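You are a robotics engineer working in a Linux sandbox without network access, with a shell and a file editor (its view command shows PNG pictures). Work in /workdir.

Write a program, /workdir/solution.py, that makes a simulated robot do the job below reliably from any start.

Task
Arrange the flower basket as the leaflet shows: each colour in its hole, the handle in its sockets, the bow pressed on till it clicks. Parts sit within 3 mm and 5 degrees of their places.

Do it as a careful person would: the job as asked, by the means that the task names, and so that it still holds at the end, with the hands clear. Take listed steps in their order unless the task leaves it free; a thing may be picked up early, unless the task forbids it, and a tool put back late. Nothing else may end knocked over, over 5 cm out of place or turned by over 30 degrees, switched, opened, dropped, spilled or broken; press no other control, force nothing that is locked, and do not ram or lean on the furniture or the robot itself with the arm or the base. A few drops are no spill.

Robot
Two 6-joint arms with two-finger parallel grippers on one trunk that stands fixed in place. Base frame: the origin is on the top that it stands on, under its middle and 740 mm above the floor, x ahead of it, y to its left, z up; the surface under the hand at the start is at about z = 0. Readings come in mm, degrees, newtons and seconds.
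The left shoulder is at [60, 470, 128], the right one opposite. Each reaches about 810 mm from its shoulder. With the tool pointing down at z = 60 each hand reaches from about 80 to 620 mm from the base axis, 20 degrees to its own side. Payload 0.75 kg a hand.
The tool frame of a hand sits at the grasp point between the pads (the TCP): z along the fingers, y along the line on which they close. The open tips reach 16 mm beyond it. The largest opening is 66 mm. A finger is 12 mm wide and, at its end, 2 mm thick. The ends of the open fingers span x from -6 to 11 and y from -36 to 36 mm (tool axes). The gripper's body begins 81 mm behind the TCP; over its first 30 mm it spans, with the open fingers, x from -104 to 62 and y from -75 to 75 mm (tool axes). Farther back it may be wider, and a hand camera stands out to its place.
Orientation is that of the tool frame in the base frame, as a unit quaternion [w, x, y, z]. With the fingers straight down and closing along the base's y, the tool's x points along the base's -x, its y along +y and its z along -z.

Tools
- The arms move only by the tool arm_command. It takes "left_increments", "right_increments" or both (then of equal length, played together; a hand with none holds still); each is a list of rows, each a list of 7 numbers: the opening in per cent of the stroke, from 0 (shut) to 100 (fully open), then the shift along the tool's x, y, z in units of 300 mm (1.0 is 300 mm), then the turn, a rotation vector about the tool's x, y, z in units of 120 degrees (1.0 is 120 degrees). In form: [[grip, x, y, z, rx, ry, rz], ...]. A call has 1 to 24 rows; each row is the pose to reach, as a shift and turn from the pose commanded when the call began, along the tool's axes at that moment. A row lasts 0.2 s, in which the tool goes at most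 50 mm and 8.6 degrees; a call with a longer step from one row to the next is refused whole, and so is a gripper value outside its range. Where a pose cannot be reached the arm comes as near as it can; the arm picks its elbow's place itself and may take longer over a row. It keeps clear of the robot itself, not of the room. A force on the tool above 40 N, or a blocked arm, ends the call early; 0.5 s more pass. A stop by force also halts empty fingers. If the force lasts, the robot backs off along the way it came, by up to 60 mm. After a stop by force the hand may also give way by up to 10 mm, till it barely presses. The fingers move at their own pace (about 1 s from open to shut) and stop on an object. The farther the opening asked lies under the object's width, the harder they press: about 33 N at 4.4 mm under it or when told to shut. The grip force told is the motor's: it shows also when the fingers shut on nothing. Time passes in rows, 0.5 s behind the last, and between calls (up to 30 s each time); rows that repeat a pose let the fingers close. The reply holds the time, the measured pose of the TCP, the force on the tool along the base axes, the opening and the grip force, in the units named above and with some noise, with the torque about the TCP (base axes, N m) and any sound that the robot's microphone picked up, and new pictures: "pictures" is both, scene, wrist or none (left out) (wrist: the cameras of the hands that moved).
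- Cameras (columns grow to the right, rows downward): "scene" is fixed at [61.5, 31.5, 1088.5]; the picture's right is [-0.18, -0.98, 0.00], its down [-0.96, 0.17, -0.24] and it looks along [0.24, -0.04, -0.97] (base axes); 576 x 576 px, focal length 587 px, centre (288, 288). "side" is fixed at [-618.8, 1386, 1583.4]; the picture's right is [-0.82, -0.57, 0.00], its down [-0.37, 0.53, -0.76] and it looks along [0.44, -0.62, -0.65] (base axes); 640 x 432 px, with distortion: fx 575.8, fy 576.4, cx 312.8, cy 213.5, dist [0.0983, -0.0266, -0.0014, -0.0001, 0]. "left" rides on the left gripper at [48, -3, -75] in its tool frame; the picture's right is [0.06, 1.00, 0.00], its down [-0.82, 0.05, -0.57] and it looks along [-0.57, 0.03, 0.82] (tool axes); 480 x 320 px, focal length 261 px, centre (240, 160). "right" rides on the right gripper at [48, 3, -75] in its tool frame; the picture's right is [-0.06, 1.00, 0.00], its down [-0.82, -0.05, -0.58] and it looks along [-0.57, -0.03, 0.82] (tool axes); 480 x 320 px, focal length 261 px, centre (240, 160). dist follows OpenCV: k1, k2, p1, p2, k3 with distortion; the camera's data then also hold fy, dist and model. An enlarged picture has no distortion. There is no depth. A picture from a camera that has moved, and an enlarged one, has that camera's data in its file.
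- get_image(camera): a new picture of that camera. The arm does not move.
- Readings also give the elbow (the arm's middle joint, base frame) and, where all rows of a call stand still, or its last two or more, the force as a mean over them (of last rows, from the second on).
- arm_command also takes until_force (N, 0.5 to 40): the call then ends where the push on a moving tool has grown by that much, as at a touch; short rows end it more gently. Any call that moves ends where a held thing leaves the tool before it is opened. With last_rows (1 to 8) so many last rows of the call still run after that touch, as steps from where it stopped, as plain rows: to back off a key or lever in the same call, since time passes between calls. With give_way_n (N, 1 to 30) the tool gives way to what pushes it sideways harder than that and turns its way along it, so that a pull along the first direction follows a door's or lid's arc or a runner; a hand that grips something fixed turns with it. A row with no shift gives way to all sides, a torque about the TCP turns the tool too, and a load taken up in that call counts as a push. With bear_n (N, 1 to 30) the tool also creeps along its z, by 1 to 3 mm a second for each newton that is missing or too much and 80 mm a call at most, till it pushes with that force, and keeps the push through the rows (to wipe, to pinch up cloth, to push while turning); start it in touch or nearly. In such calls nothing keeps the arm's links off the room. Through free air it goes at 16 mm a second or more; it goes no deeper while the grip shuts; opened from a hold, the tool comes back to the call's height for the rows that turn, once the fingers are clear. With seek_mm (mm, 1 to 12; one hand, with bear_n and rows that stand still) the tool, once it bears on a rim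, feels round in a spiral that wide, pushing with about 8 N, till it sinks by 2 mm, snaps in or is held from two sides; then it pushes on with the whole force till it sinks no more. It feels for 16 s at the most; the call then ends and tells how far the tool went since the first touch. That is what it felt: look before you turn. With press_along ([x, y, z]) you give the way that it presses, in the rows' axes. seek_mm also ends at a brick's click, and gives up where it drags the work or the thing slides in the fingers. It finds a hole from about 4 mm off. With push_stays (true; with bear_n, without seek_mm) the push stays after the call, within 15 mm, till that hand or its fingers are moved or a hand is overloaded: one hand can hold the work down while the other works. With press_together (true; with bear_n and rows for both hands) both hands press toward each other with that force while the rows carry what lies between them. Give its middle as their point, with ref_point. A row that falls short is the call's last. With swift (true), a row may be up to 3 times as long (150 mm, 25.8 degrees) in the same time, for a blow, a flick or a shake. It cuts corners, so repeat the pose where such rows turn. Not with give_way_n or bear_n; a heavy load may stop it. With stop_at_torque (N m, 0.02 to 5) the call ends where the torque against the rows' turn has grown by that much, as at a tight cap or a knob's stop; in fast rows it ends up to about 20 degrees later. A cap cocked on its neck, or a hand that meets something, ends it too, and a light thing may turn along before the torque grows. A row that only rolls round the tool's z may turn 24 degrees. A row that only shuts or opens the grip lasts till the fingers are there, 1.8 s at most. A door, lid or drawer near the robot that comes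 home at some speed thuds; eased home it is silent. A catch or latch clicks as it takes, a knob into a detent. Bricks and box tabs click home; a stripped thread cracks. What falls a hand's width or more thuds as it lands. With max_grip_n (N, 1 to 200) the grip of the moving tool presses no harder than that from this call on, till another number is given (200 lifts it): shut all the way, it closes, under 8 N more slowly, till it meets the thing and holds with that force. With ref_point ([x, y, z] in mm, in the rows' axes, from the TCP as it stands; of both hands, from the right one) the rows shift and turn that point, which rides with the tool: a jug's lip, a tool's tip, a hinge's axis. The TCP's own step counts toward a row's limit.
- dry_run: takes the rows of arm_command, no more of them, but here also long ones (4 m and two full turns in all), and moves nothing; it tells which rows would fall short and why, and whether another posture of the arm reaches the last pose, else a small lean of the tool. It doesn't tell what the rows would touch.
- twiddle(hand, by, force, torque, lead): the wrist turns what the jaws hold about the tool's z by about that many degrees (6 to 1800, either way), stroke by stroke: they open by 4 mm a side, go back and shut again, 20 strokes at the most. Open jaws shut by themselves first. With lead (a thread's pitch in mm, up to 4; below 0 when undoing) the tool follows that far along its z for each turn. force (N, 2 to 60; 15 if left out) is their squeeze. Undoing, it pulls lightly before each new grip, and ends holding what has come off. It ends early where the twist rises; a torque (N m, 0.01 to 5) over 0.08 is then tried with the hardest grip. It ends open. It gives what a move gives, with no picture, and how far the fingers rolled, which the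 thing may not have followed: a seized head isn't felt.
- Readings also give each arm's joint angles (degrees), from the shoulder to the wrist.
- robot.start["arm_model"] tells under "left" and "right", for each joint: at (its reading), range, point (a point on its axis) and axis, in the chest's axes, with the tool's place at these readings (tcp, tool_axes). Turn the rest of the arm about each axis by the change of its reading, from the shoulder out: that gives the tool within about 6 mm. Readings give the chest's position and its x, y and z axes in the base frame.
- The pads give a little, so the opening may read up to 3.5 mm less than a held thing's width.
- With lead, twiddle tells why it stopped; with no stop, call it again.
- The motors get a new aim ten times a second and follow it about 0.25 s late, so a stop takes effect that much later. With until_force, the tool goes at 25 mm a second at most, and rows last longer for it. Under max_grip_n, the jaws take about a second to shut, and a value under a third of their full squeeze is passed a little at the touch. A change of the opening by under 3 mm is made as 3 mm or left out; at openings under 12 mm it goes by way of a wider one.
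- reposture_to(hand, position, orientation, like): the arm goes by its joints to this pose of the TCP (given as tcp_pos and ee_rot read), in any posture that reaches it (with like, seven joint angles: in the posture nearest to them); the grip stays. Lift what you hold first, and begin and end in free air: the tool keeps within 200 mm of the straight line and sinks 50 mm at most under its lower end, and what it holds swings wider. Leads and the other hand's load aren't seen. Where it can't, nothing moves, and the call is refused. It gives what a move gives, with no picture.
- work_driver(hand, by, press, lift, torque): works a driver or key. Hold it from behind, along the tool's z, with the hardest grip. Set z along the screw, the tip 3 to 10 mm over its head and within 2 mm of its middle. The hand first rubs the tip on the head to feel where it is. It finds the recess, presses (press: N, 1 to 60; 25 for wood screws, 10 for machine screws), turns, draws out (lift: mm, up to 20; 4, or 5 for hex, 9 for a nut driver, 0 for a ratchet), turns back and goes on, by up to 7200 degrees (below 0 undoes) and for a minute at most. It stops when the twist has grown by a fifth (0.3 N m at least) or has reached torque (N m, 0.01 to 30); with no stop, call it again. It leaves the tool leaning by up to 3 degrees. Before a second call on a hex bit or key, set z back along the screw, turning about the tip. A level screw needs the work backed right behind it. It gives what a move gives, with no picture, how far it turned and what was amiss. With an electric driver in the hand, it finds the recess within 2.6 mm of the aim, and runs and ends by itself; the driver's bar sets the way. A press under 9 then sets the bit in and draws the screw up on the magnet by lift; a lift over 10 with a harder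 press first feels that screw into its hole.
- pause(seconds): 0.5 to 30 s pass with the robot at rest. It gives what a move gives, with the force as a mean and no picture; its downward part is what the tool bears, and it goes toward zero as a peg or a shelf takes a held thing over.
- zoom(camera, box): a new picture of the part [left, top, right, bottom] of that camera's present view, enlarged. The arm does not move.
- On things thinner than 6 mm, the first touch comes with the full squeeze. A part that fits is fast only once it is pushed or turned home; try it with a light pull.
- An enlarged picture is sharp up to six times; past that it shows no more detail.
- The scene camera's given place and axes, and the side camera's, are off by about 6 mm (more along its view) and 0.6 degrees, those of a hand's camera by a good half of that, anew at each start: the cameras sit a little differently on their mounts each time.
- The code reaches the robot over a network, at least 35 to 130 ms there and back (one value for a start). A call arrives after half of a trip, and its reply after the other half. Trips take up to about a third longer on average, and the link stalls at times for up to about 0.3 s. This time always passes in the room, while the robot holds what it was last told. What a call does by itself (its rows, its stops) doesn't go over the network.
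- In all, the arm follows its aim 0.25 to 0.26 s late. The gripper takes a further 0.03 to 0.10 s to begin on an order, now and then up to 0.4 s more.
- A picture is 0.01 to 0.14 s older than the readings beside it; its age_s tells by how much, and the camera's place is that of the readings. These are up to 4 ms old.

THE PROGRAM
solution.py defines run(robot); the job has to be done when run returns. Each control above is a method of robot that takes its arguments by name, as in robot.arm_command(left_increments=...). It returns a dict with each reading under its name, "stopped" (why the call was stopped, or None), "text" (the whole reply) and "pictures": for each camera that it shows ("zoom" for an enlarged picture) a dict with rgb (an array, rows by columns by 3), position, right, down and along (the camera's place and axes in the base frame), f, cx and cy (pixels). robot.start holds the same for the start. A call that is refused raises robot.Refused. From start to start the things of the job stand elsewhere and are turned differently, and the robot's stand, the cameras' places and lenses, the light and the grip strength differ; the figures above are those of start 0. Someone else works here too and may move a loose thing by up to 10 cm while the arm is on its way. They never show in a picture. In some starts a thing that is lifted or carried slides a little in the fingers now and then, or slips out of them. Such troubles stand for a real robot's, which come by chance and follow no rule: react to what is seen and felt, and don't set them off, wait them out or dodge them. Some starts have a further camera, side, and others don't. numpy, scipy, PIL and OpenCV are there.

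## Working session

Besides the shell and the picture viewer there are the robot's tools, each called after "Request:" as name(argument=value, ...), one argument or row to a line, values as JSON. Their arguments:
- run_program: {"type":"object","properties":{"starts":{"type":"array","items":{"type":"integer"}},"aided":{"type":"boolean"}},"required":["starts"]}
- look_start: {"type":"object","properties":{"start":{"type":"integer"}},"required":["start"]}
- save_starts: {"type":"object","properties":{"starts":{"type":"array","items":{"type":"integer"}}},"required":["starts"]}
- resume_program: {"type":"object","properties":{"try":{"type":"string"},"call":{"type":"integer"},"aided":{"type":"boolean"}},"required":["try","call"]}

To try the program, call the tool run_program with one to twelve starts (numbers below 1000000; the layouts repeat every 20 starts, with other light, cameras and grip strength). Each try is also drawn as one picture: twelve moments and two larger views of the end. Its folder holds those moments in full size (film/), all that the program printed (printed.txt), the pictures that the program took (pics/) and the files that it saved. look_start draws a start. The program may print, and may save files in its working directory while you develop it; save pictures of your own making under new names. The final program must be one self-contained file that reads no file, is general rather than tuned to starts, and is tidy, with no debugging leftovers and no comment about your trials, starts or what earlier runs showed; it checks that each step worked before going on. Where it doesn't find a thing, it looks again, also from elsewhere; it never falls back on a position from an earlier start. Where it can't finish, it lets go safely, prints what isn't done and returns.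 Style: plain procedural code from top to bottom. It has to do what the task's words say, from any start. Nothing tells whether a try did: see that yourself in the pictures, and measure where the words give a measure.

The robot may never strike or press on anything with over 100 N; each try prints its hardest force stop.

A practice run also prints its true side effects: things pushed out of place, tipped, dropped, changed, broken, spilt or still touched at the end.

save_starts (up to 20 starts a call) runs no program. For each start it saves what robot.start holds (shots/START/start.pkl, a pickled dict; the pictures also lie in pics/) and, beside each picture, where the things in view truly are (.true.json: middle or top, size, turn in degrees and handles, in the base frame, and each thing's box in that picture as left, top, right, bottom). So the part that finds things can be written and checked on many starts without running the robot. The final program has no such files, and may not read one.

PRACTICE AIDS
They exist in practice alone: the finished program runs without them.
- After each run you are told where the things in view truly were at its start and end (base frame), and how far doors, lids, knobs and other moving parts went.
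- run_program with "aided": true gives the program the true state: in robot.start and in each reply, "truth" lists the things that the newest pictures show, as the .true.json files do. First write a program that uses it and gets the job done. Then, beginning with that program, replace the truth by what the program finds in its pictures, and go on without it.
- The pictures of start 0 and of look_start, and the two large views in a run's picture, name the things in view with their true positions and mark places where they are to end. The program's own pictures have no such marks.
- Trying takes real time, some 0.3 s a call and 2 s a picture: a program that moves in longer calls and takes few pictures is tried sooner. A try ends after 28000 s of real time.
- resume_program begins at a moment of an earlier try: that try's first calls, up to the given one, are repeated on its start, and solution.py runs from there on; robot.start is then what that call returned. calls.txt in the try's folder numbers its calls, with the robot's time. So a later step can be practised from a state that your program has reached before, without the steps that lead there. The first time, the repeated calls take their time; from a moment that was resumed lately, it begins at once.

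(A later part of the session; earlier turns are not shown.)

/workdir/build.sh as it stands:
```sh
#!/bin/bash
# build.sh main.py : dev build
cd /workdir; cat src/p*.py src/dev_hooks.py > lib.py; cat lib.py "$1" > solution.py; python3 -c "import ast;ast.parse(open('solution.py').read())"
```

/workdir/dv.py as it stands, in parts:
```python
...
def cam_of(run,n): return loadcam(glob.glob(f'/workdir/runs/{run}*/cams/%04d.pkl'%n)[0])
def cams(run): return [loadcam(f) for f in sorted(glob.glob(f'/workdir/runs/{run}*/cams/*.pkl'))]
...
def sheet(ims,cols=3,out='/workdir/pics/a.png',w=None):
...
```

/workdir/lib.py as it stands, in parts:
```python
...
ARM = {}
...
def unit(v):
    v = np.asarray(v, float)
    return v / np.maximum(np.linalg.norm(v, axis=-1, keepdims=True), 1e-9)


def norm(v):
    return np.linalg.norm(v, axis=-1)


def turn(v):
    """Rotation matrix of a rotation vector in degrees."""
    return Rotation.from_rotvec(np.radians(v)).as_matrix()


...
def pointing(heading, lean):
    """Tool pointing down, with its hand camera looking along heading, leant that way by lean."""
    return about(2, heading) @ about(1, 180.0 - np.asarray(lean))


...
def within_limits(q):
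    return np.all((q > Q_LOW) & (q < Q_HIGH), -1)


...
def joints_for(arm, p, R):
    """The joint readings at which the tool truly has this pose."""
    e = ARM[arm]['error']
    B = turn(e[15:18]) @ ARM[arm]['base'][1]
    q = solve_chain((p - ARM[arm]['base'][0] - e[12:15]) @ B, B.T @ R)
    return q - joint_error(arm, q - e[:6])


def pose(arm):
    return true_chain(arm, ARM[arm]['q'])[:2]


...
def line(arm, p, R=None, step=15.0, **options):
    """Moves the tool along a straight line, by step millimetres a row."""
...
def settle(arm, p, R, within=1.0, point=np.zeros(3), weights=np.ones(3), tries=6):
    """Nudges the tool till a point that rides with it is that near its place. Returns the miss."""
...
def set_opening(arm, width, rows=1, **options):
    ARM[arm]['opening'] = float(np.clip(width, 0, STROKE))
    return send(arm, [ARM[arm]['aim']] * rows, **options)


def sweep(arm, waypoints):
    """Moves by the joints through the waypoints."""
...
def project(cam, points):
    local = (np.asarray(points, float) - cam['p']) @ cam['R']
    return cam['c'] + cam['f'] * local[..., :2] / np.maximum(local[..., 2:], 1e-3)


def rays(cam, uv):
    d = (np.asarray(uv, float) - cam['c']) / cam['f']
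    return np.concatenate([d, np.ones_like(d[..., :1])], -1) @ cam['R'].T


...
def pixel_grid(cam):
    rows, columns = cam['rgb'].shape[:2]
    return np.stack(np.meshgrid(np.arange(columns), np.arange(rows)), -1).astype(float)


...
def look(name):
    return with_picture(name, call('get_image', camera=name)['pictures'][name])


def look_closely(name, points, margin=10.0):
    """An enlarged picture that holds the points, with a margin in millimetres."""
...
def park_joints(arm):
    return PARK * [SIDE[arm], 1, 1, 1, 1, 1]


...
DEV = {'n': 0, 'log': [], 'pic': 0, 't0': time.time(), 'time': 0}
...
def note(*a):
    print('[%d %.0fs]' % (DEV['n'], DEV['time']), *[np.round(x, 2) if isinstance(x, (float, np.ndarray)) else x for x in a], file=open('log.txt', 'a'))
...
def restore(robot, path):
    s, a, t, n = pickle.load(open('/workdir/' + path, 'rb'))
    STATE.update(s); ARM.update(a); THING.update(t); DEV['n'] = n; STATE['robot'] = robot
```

```bash
cd /workdir && cat runs/007_start7/log.txt; cat > t6.py <<'E'
from dv import *
ims=[]
for c in cams('007'):
    p,R,w=pickle.load(open('runs/007_start7/tool_%d.pkl'%c['id'],'rb'))
    if c['f']<400: ims.append(c)
sheet(ims,3)
E
python3 t6.py
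```

```text
[55 79s] left miss [-0.    0.3   0.45]
[56 81s] left miss [-0.02  0.39 -1.86]
[57 84s] right miss [0.13 0.35 1.28]
[58 86s] right miss [-0.47 -0.18  0.39]
[65 93s] right miss [-0.92 -0.49 -2.38]
[72 100s] right miss [ 0.29  0.69 -0.55]
[80 110s] right miss [-0.87  0.87  0.15]
[85 114s] line miss [-0.28  0.75  2.64] settled 0.49 calls 4
[86 117s] descend miss [0.37 0.43 0.9 ]
[87 119s] right miss [ 0.69 -1.36 -0.65]
[94 126s] line miss [ 1.    0.76 -3.01] settled 1.32 calls 6
[95 128s] descend miss [ 0.2   0.11 -1.05]
[96 129s] right miss [ 1.68 -1.33 -1.61]
[98 132s] line miss [ 0.45  0.15 -2.41] settled 0.27 calls 1
[99 134s] descend miss [ 0.01 -0.31  1.18]
[100 135s] right miss [-1.42 -1.95 -0.52]
[106 141s] line miss [ 0.06  0.51 -0.96] settled 0.58 calls 5
[107 144s] descend miss [ 0.42  0.28 -0.15]
[108 145s] right miss [ 0.02 -0.52  0.25]
[115 152s] line miss [ 0.56 -0.07 -1.62] settled 0.47 calls 6
[116 155s] descend miss [ 0.28 -0.1  -0.67]
[117 156s] right miss [-0.95 -0.15 -0.96]
[121 160s] line miss [-0.09 -0.54 -1.48] settled 0.5 calls 3
[122 163s] descend miss [-0.1   0.03  1.51]
```

View /workdir/pics/a.png

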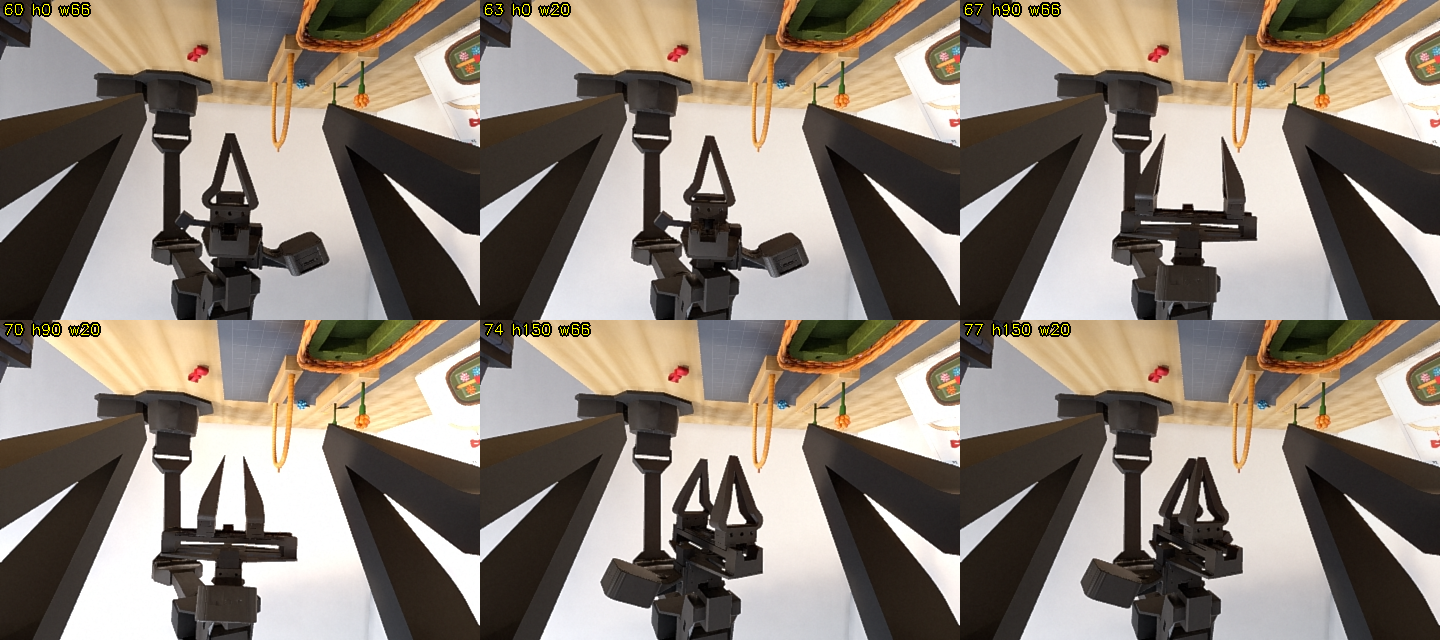

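```bash
cd /workdir && cat >> dv.py <<'E'
def rect(c,o,u,v,ur,vr,s=4,grid=10):
    U,V=np.meshgrid(np.arange(ur[0],ur[1],1/s),np.arange(vr[0],vr[1],1/s))
    P=o+U[...,None]*u+V[...,None]*v
    uv=project(c,P).astype(np.float32)
    im=cv2.remap(c['rgb'],uv,None,cv2.INTER_CUBIC)
    if grid:
        ov=im.copy()
        for a in range(int(np.ceil(ur[0]/grid))*grid,int(ur[1]),grid):
            x=int(round((a-ur[0])*s)); cv2.line(ov,(x,0),(x,im.shape[0]),(255,0,0) if a==0 else (0,200,255),1)
            if a%(2*grid)==0: cv2.putText(im,str(a),(x+1,10),0,.35,(255,0,255),1); cv2.putText(ov,str(a),(x+1,10),0,.35,(255,0,255),1)
        for a in range(int(np.ceil(vr[0]/grid))*grid,int(vr[1]),grid):
            y=int(round((a-vr[0])*s)); cv2.line(ov,(0,y),(im.shape[1],y),(255,0,0) if a==0 else (0,200,255),1)
            if a%(2*grid)==0: cv2.putText(im,str(a),(0,y-1),0,.35,(255,0,255),1); cv2.putText(ov,str(a),(0,y-1),0,.35,(255,0,255),1)
        im=cv2.addWeighted(im,.6,ov,.4,0)
    return im
E
cat > t6.py <<'E'
from dv import *
ims=[]
def T(n): return pickle.load(open('runs/007_start7/tool_%d.pkl'%n,'rb'))
def G(c): c['rgb']=(255*(c['rgb']/255.)**.6).astype(np.uint8); return c
p,R,w=T(63); print(w); ims.append(rect(G(cam_of('007',63)),p,R[:,0],R[:,2],(-130,80),(-190,30),3))
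p,R,w=T(70); print(w); ims.append(rect(G(cam_of('007',70)),p,R[:,1],R[:,2],(-100,100),(-190,30),3))
p,R,w=T(64); s=np.sign((cam_of('007',64)['p']-p)@R[:,1]); ims.append(rect(G(cam_of('007',64)),p+R[:,1]*s*12,R[:,0],R[:,2],(-55,55),(-85,25),6))
p,R,w=T(71); ims.append(rect(G(cam_of('007',71)),p,R[:,1],R[:,2],(-50,50),(-85,25),6))
sheet(ims,2)
E
python3 t6.py
```

```text
19.6
20.3
```

View /workdir/pics/a.png

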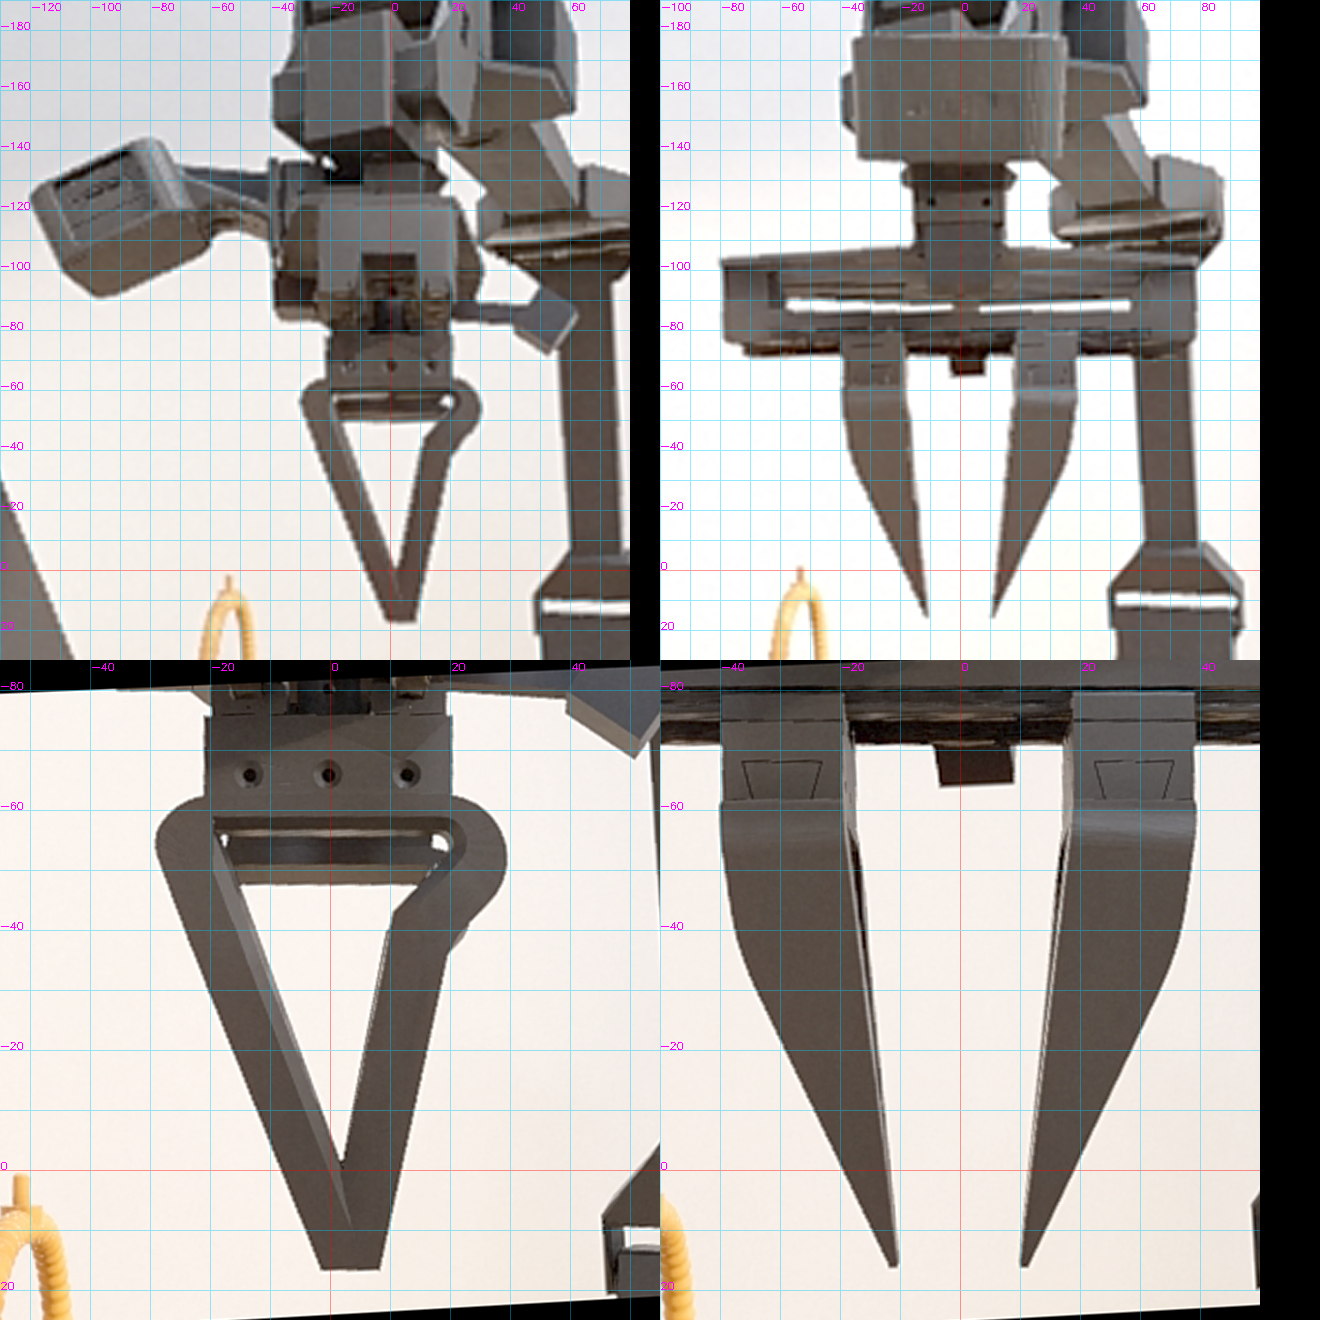

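```bash
cd /workdir
cat > e3.py <<'E'
def goto(arm,p,R):
    q=joints_for(arm,np.array(p,float),R)
    if not within_limits(q): note('LIMIT',arm,q); return False
    sweep(arm,[q]); return True
def shot(arm,tag,p,m):
    DEV['tag']=tag; look_closely(arm,[p],m)
def run(robot):
    restore(robot,'runs/006_start7/ck_cal.pkl')
    a='right'
    goto(a,[-150,-300,260],pointing(0,20))
    goto(a,[-120,-250,195],pointing(0,50))
    shot(a,'stud',[-35,-250,170],22); shot(a,'handle',[-35,-250,120],90)
    goto(a,[-130,-300,70],pointing(10,35))
    shot(a,'foot',[-35,-326,25],25); DEV['tag']='all'; look(a)
    goto(a,[-180,-300,150],pointing(0,0))
    goto(a,[-170,-248,90],pointing(0,-30))
    shot(a,'bow top',[-194,-248,10],35)
    goto(a,[-250,-280,50],pointing(26,25))
    shot(a,'bow side',[-194,-248,10],35)
    goto(a,[-200,-300,250],pointing(0,0))
    goto(a,[40,-380,250],pointing(0,0))
    goto(a,[60,-385,90],pointing(40,-20))
    shot(a,'blue',[44,-380,14],42); shot(a,'yellow',[119,-386,14],42)
    goto(a,[40,-380,250],pointing(0,0))
    sweep(a,[park_joints(a)])
    a='left'
    goto(a,[-30,300,220],pointing(0,0))
    goto(a,[-10,220,110],pointing(0,40))
    shot(a,'white',[75,220,70],45); shot(a,'white head',[75,220,95],22)
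    goto(a,[-40,260,130],pointing(0,-20))
    shot(a,'block',[-68,260,42],65); shot(a,'hole',[-68,260,42],28)
    goto(a,[-40,100,220],pointing(-60,0))
    goto(a,[0,0,130],pointing(-70,10))
    shot(a,'basket',[0,0,40],80)
    goto(a,[-10,40,130],pointing(-90,-15))
    shot(a,'socket',[0,76,45],25)
    shot(a,'basket',[0,0,40],80)
    goto(a,[-60,0,110],pointing(0,10))
    shot(a,'basket',[0,0,40],100)
    goto(a,[-60,100,220],pointing(0,0))
E
./build.sh e3.py
```

```text
(no output)
```

Request:
resume_program(
  try="006_start7",
  call=54,
)

```text
start 7: the program ran to its end; ended at 124 s after 35 calls; force stops 0; side effects: none; picture: runs/008_start7/film.png
truly, at the start (base frame, mm): stem block middle [277.0, 265.0, 24.0], turned 103.0 degrees; red bud bunch middle [383.0, 261.0, 14.0], turned -174.0 degrees; yellow bud bunch middle [464.0, -381.0, 14.0], turned -94.0 degrees; blue bud bunch middle [389.0, -375.0, 13.0], turned -150.0 degrees; pink bud bunch middle [382.0, -101.0, 16.0], turned -96.0 degrees; white bud bunch middle [421.0, 225.0, 61.0], turned -90.0 degrees; purple bud bunch middle [421.0, -270.0, 61.0], turned -90.0 degrees; green bud bunch middle [419.0, 334.0, 61.0], turned -90.0 degrees; orange bud bunch middle [421.0, -160.0, 61.0], turned -90.0 degrees; basket handle middle [310.0, -245.0, 97.0], turned -90.0 degrees; ribbon bow middle [151.0, -243.0, 8.0], turned -116.0 degrees; cane flower basket middle [345.0, 5.0, 32.0], turned -90.0 degrees; grey parts board middle [345.0, 5.0, 19.0], turned -90.0 degrees
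truly, at the end (base frame, mm): stem block middle [277.0, 265.0, 24.0], turned 103.0 degrees; red bud bunch middle [383.0, 261.0, 14.0], turned -174.0 degrees; yellow bud bunch middle [464.0, -381.0, 14.0], turned -94.0 degrees; blue bud bunch middle [389.0, -375.0, 13.0], turned -150.0 degrees; pink bud bunch middle [382.0, -101.0, 16.0], turned -96.0 degrees; white bud bunch middle [421.0, 225.0, 61.0], turned -90.0 degrees; purple bud bunch middle [421.0, -270.0, 61.0], turned -90.0 degrees; green bud bunch middle [419.0, 334.0, 61.0], turned -90.0 degrees; orange bud bunch middle [421.0, -160.0, 61.0], turned -90.0 degrees; basket handle middle [321.0, -245.0, 97.0], turned -90.0 degrees; ribbon bow middle [151.0, -243.0, 8.0], turned -116.0 degrees; cane flower basket middle [345.0, 5.0, 32.0], turned -90.0 degrees; grey parts board middle [345.0, 5.0, 19.0], turned -90.0 degrees; basket leaflet middle [630.0, 5.0, 133.0], turned -90.0 degrees
```

```bash
cd /workdir && cat runs/008_start7/log.txt; python3 -c "
from dv import *
sheet(cams('008'),4,w=400)"
```

```text
cat: runs/008_start7/log.txt: No such file or directory
```

View /workdir/pics/a.png

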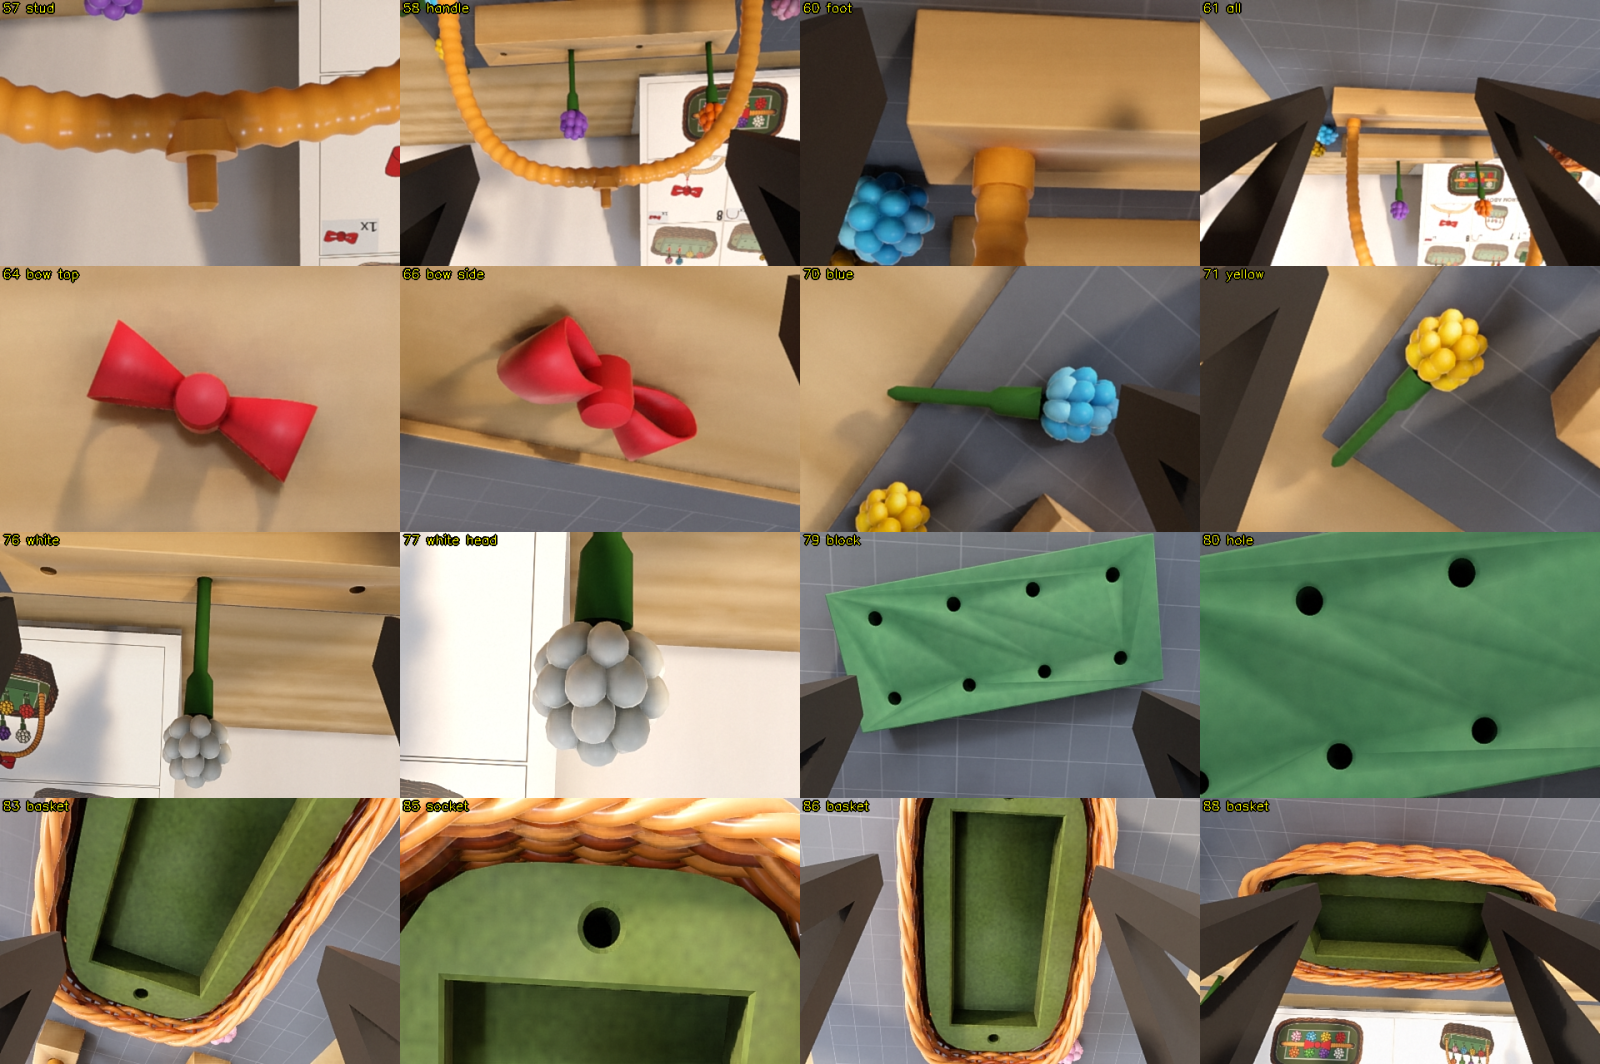

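```bash
cd /workdir && ls runs/008_start7 runs/008_start7/film; cat runs/008_start7/calls.txt | tail -36 | cut -c1-150; cat > t6.py <<'E'
from dv import *
ims=[]
A=np.array
ims.append(rect(cam_of('008',57),A([-35,-250,0.]),Y,Z,(-25,25),(150,190),12,5))
ims.append(rect(cam_of('008',58),A([-35,-250,0.]),Y,Z,(-100,100),(40,200),3,10))
ims.append(rect(cam_of('008',60),A([-35,-250,0.]),Y,Z,(-100,-50),(15,55),12,5))
ims.append(rect(cam_of('008',76),A([75,220,0.]),Y,Z,(-50,50),(35,115),6,5))
ims.append(rect(cam_of('008',64),A([-194,-248,8.]),turn([0,0,-116])[:,0],turn([0,0,-116])[:,1],(-37,37),(-25,25),8,5))
ims.append(rect(cam_of('008',70),A([44,-380,14.]),turn([0,0,-150])[:,0],turn([0,0,-150])[:,1],(-48,48),(-25,25),6,5))
sheet(ims,2)
E
python3 t6.py
```

```text
runs/008_start7:
calls.txt
cams
film
film.png
pics
printed.txt
solution.py

runs/008_start7/film:
00_73s.png
01_78s.png
02_85s.png
03_85s.png
04_90s.png
05_95s.png
06_102s.png
07_111s.png
08_118s.png
09_118s.png
10_124s.png
11_124s.png
54 75.6 s arm_command
55 78.4 s arm_command
56 80.5 s arm_command
57 80.5 s zoom
58 80.6 s zoom
59 82.5 s arm_command
60 82.6 s zoom
61 82.7 s get_image
62 85.1 s arm_command
63 87.1 s arm_command
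64 87.2 s zoom
65 90.4 s arm_command
66 90.4 s zoom
67 92.8 s arm_command
68 95.4 s arm_command
69 97.8 s arm_command
70 97.9 s zoom
71 98.0 s zoom
72 100.4 s arm_command
73 102.4 s arm_command
74 104.8 s arm_command
75 107.4 s arm_command
76 107.5 s zoom
77 107.5 s zoom
78 110.8 s arm_command
79 110.8 s zoom
80 110.9 s zoom
81 113.7 s arm_command
82 115.5 s arm_command
83 115.6 s zoom
84 117.7 s arm_command
85 117.8 s zoom
86 117.8 s zoom
87 121.8 s arm_command
88 121.9 s zoom
89 123.9 s arm_command
```

View /workdir/pics/a.png

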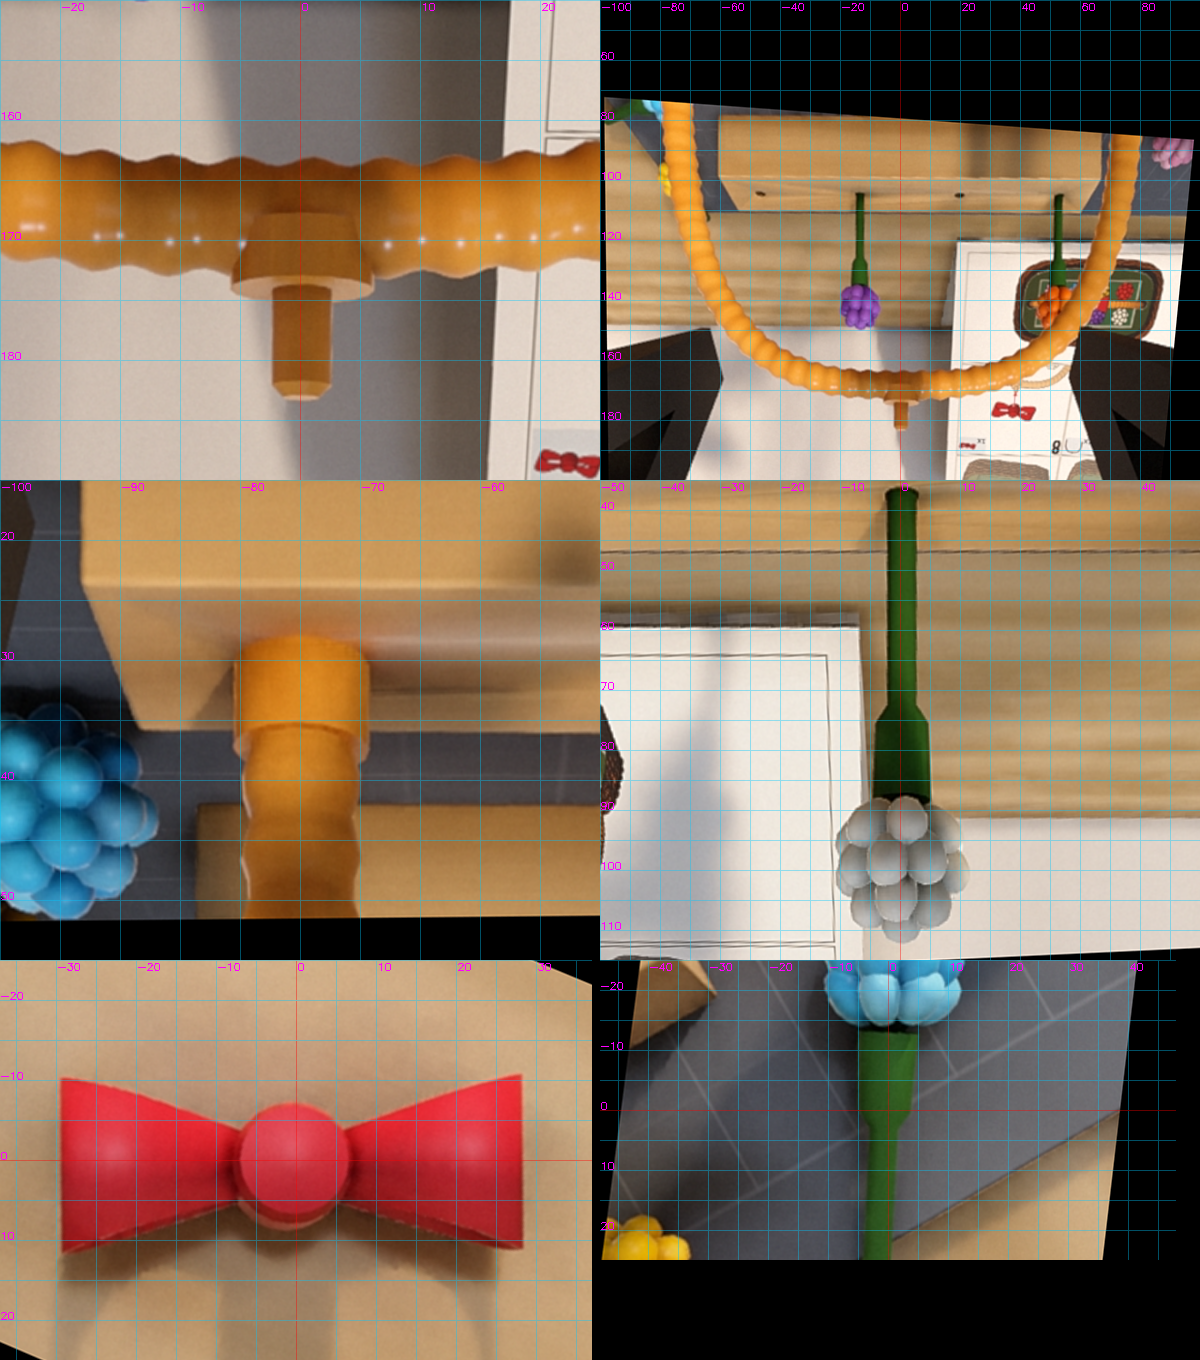

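View /workdir/runs/008_start7/film.png

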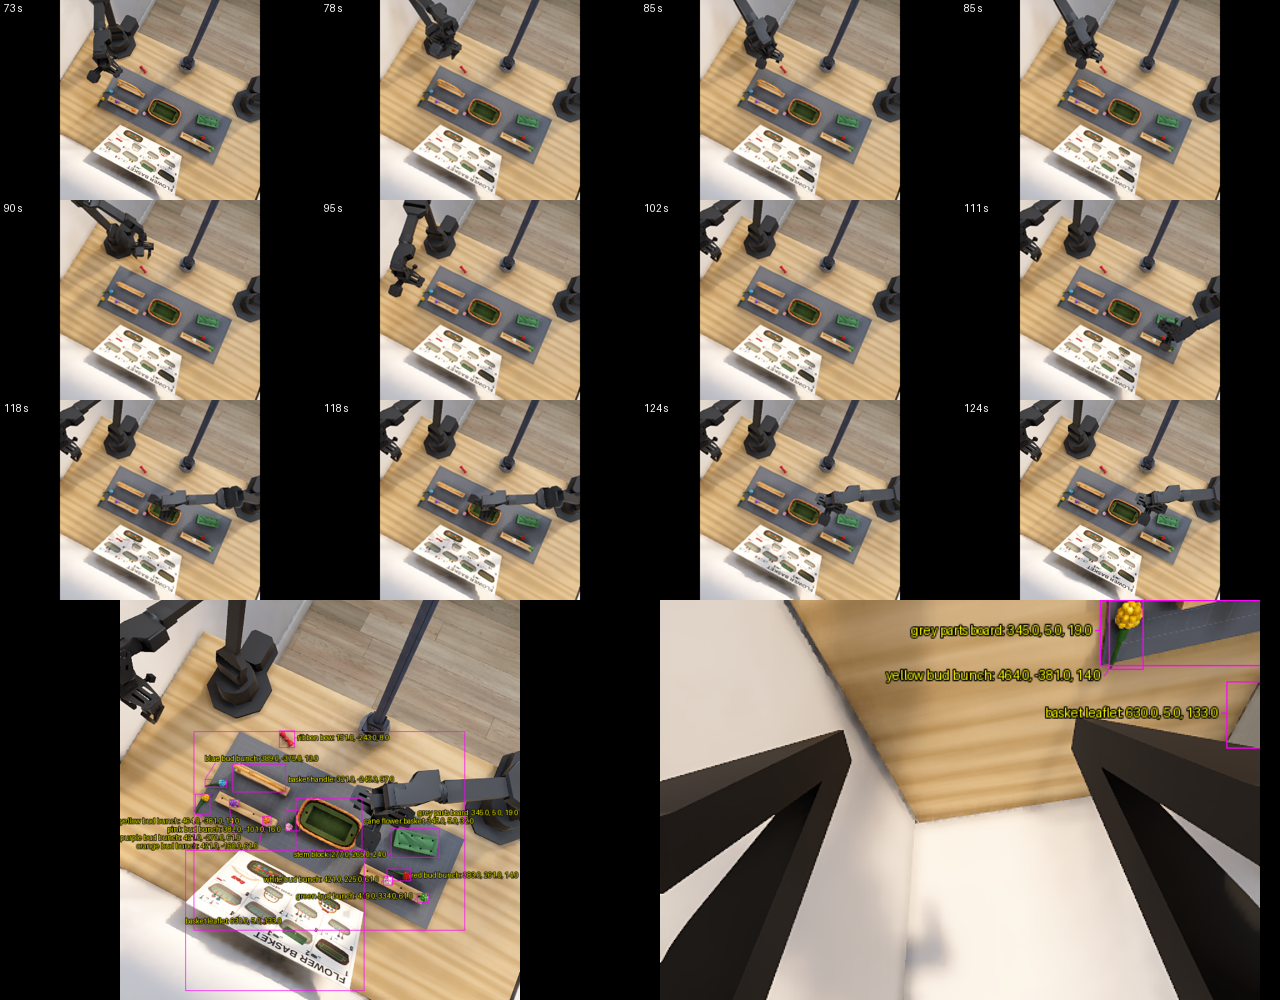

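```bash
cd /workdir
cat > t6.py <<'E'
from dv import *
ims=[]
A=np.array
ims.append(rect(cam_of('008',79),A([-68,260,42.]),turn([0,0,103])[:,0],turn([0,0,103])[:,1],(-72,72),(-36,36),5,5))
ims.append(rect(cam_of('008',80),A([-68,260,42.]),turn([0,0,103])[:,0],turn([0,0,103])[:,1],(-25,25),(-25,25),12,5))
ims.append(rect(cam_of('008',70),A([44,-380,11.]),turn([0,0,-60])[:,0],turn([0,0,-60])[:,1],(-45,45),(-20,20),8,5))
# liner height by triangulating the socket
def dark(c,p,r=8):
    uv=project(c,p); g=c['rgb'].astype(float).sum(-1); G=pixel_grid(c); m=(norm(G-uv)<r*c['f']/norm(c['p']-p))&(g<45)
    return G[m].mean(0)
def tri(obs):
    M=np.zeros((3,3));b=np.zeros(3)
    for c,uv in obs:
        d=unit(rays(c,uv)); Q=np.eye(3)-np.outer(d,d); M+=Q;b+=Q@c['p']
    return np.linalg.solve(M,b)
for n in (83,85,86):
    c=cam_of('008',n); print(n,c['p'])
for z in (30,):
  for n in (83,85,86,88):
    c=cam_of('008',n); c['rgb']=(255*(c['rgb']/255.)**.6).astype(np.uint8)
    ims.append(rect(c,A([0,0,z]),Y,X,(-100,100),(-55,55),3.6,10))
sheet(ims,2)
E
python3 t6.py
cat > e4.py <<'E'
def goto(arm,p,R):
    q=joints_for(arm,np.array(p,float),R)
    if not within_limits(q): note('LIMIT',arm,q); return False
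    sweep(arm,[q]); return True
def shot(arm,tag,p,m):
    DEV['tag']=tag; look_closely(arm,[p],m)
def run(robot):
    restore(robot,'runs/006_start7/ck_cal.pkl')
    a='left'; o='right'
    H=np.array([75.5,220,99.5]); R=pointing(-30,10); G=np.array([2.5,0,6])
    def both(tag):
        shot(o,tag,H-Z*20,60); p,R1=pose(a); shot(a,tag,p+R1@[0,0,40],40)
        note(tag,'w',ARM[a]['width'],'f',ARM[a]['force'],DEV['last'].get('left_gripper_force'),'pos',p+R1@G-H)
    goto(o,[-100,-100,280],pointing(60,30))
    goto(o,[-20,80,110],pointing(60,40))
    ARM[a]['opening']=36
    goto(a,H-R@G+Z*110,R); line(a,H-R@G+Z*30,R); line(a,H-R@G,R,step=6); settle(a,H-R@G,R,0.8)
    both('open')
    set_opening(a,0,1,max_grip_n=10); both('shut10')
    line(a,H-R@G+Z*36,R,step=5); both('lifted')
    for off in (1.5,2.5,3.5):
        T=H-R@G+[off,0,0]
        line(a,T+Z*32,R,step=5); settle(a,T+Z*32,R,0.5); both('hover%.1f'%off)
        line(a,T+Z*18,R,step=2); both('in%.1f'%off)
        line(a,T+Z*36,R,step=5)
    T=H-R@G
    line(a,T+Z*32,R,step=5); settle(a,T+Z*32,R,0.5); both('hover0')
    set_opening(a,0,1,max_grip_n=200); both('shut200')
    line(a,T+Z*18,R,step=2)
    set_opening(a,36,3); both('released')
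    line(a,T+Z*100,R)
E
./build.sh e4.py
```

```text
83 [-21.32  52.   195.14]
85 [-10.81  63.29 212.3 ]
86 [-10.81  63.29 212.3 ]
```

View /workdir/pics/a.png

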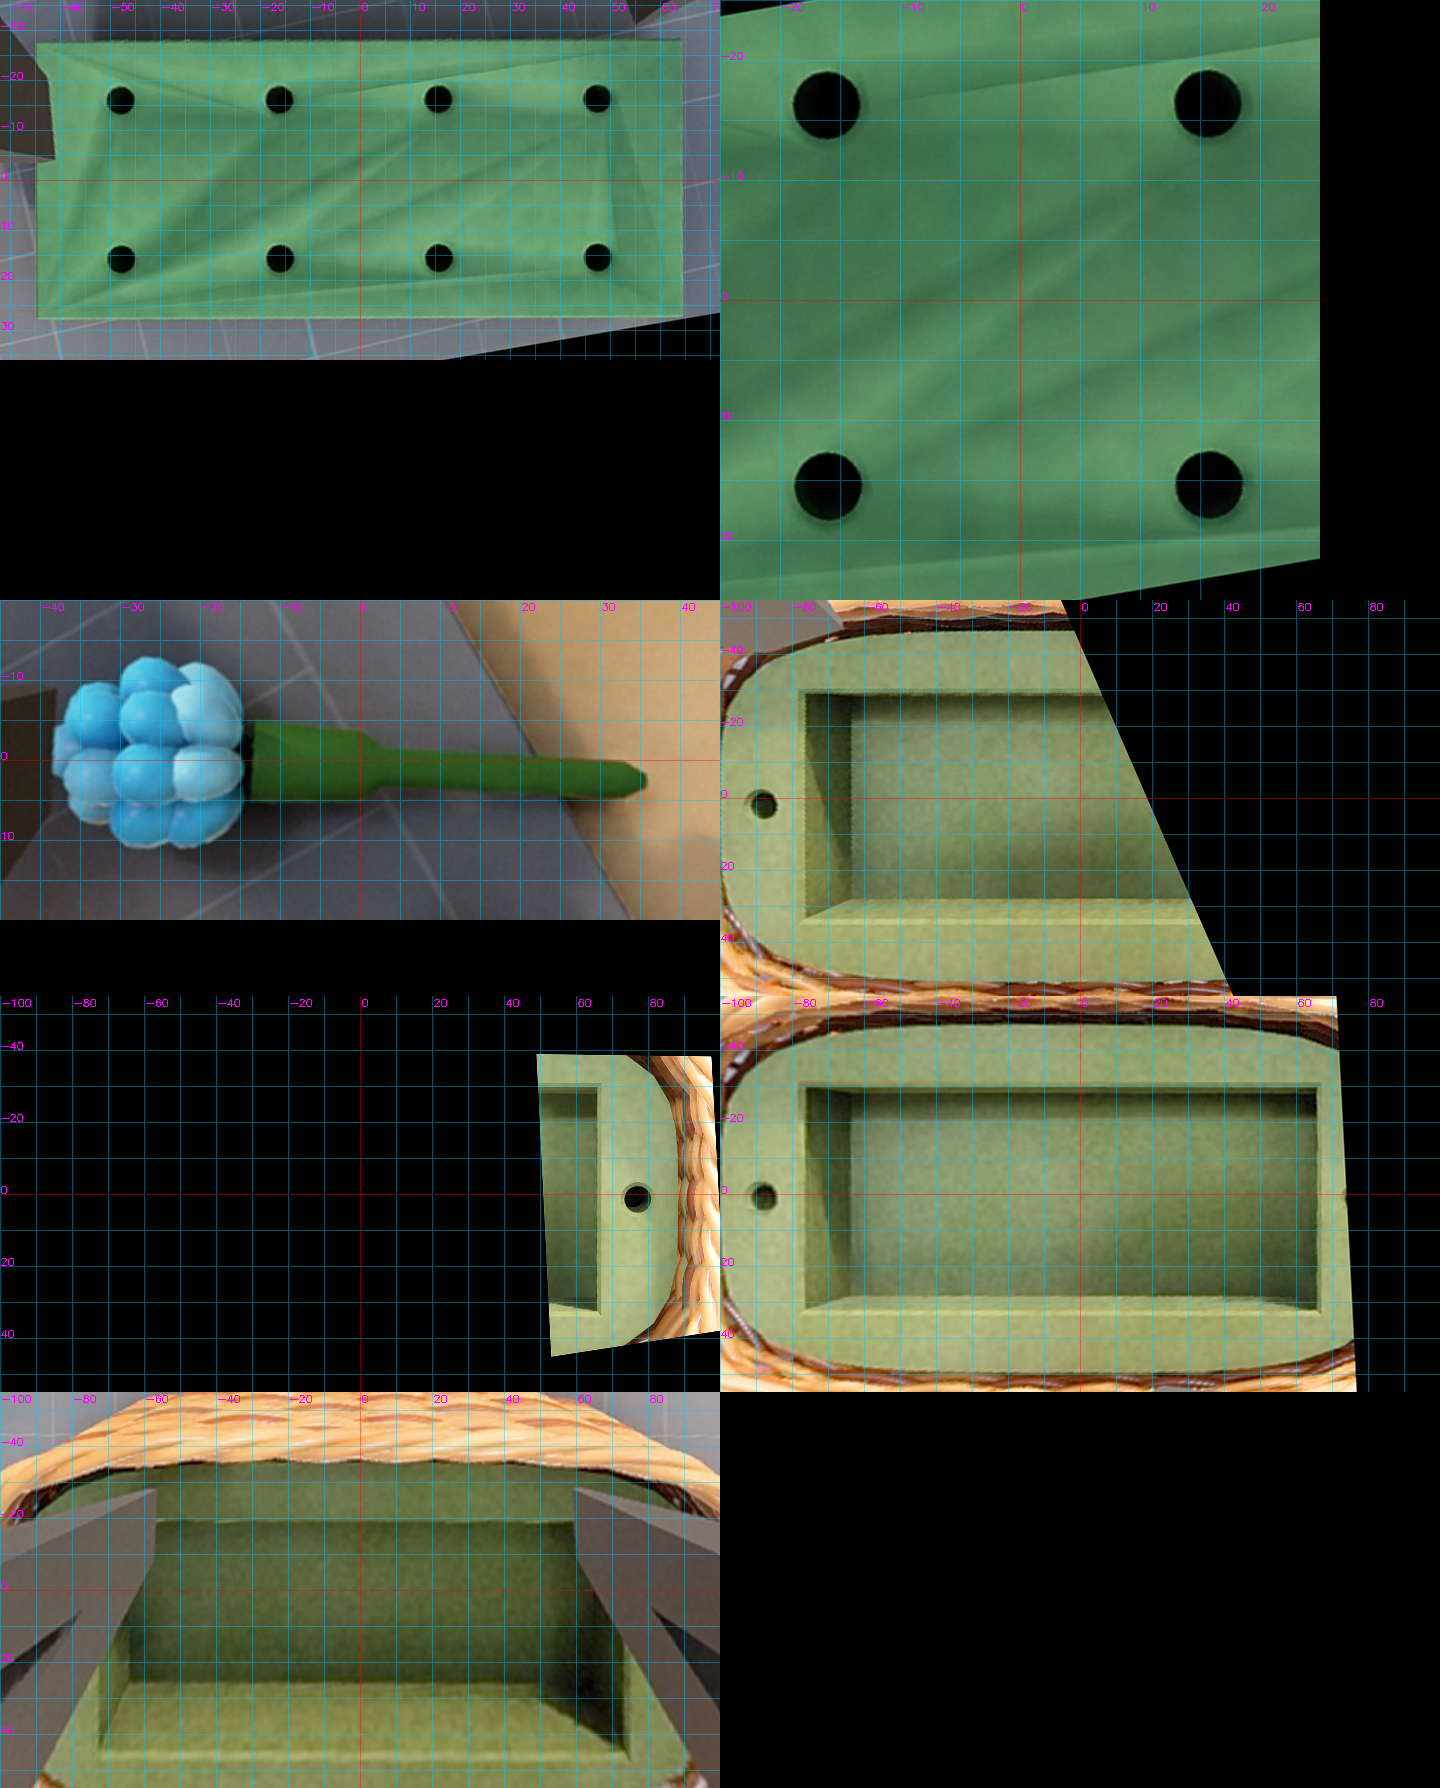

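Request:
resume_program(
  try="006_start7",
  call=54,
)

```text
start 7: the program ran to its end; ended at 134 s after 65 calls; force stops 0; side effects: none; picture: runs/009_start7/film.png
truly, at the start (base frame, mm): stem block middle [277.0, 265.0, 24.0], turned 103.0 degrees; red bud bunch middle [383.0, 261.0, 14.0], turned -174.0 degrees; yellow bud bunch middle [464.0, -381.0, 14.0], turned -94.0 degrees; blue bud bunch middle [389.0, -375.0, 13.0], turned -150.0 degrees; pink bud bunch middle [382.0, -101.0, 16.0], turned -96.0 degrees; white bud bunch middle [421.0, 225.0, 61.0], turned -90.0 degrees; purple bud bunch middle [421.0, -270.0, 61.0], turned -90.0 degrees; green bud bunch middle [419.0, 334.0, 61.0], turned -90.0 degrees; orange bud bunch middle [421.0, -160.0, 61.0], turned -90.0 degrees; basket handle middle [310.0, -245.0, 97.0], turned -90.0 degrees; ribbon bow middle [151.0, -243.0, 8.0], turned -116.0 degrees; cane flower basket middle [345.0, 5.0, 32.0], turned -90.0 degrees; grey parts board middle [345.0, 5.0, 19.0], turned -90.0 degrees
truly, at the end (base frame, mm): stem block middle [277.0, 265.0, 24.0], turned 103.0 degrees; red bud bunch middle [383.0, 261.0, 14.0], turned -174.0 degrees; yellow bud bunch middle [464.0, -381.0, 14.0], turned -94.0 degrees; blue bud bunch middle [389.0, -375.0, 13.0], turned -150.0 degrees; pink bud bunch middle [382.0, -101.0, 16.0], turned -96.0 degrees; white bud bunch middle [521.0, 131.0, 8.0], turned 7.0 degrees; purple bud bunch middle [421.0, -270.0, 61.0], turned -90.0 degrees; green bud bunch middle [419.0, 334.0, 61.0], turned -90.0 degrees; orange bud bunch middle [421.0, -160.0, 61.0], turned -90.0 degrees; basket handle middle [310.0, -245.0, 97.0], turned -90.0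 degrees; ribbon bow middle [151.0, -243.0, 8.0], turned -116.0 degrees; cane flower basket middle [345.0, 5.0, 32.0], turned -90.0 degrees; grey parts board middle [345.0, 5.0, 19.0], turned -90.0 degrees; basket leaflet middle [630.0, 5.0, 133.0], turned -90.0 degrees
```

```bash
cd /workdir && cat runs/009_start7/log.txt; python3 -c "
from dv import *
sheet(cams('009'),4,w=380)"
```

```text
[63 91s] open w 36.0 f [ 1.3 -2.3 -1.1] None pos [ 0.27 -0.22 -0.51]
[66 92s] shut10 w 19.9 f [ 1.5 -1.7  0.2] None pos [ 0.2  -0.43 -0.33]
[69 95s] lifted w 18.9 f [-0.9 -0.1 -2.9] None pos [ 0.15 -0.84 35.43]
[75 98s] hover1.5 w 18.9 f [ 1.6 -0.2 -1.8] None pos [ 1.29  0.01 31.81]
[78 101s] in1.5 w 18.9 f [ 0.2 -0.7  0.4] None pos [ 1.11  0.1  17.43]
[88 109s] hover2.5 w 18.9 f [-2.2  0.5 -0.6] None pos [ 1.64  0.6  32.24]
[91 111s] in2.5 w 18.5 f [ 2.  -1.   9.7] None pos [ 7.66 -2.78 27.24]
[98 116s] hover3.5 w 18.5 f [ 2.  -1.1  0.1] None pos [ 3.6   0.32 32.31]
[101 119s] in3.5 w 18.5 f [ 2.5 -1.8  9.3] None pos [ 6.47 -0.94 23.04]
[111 126s] hover0 w 18.5 f [-0.3  0.1 -1. ] None pos [-0.23  0.18 31.84]
[114 128s] shut200 w 16.1 f [-0.2 -0.2 -1. ] None pos [-0.54 -0.23 31.93]
[116 132s] text: heard: thud
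[118 132s] released w 36.4 f [ 0.  -0.1  1.1] None pos [-0.32  0.6  16.44]
```

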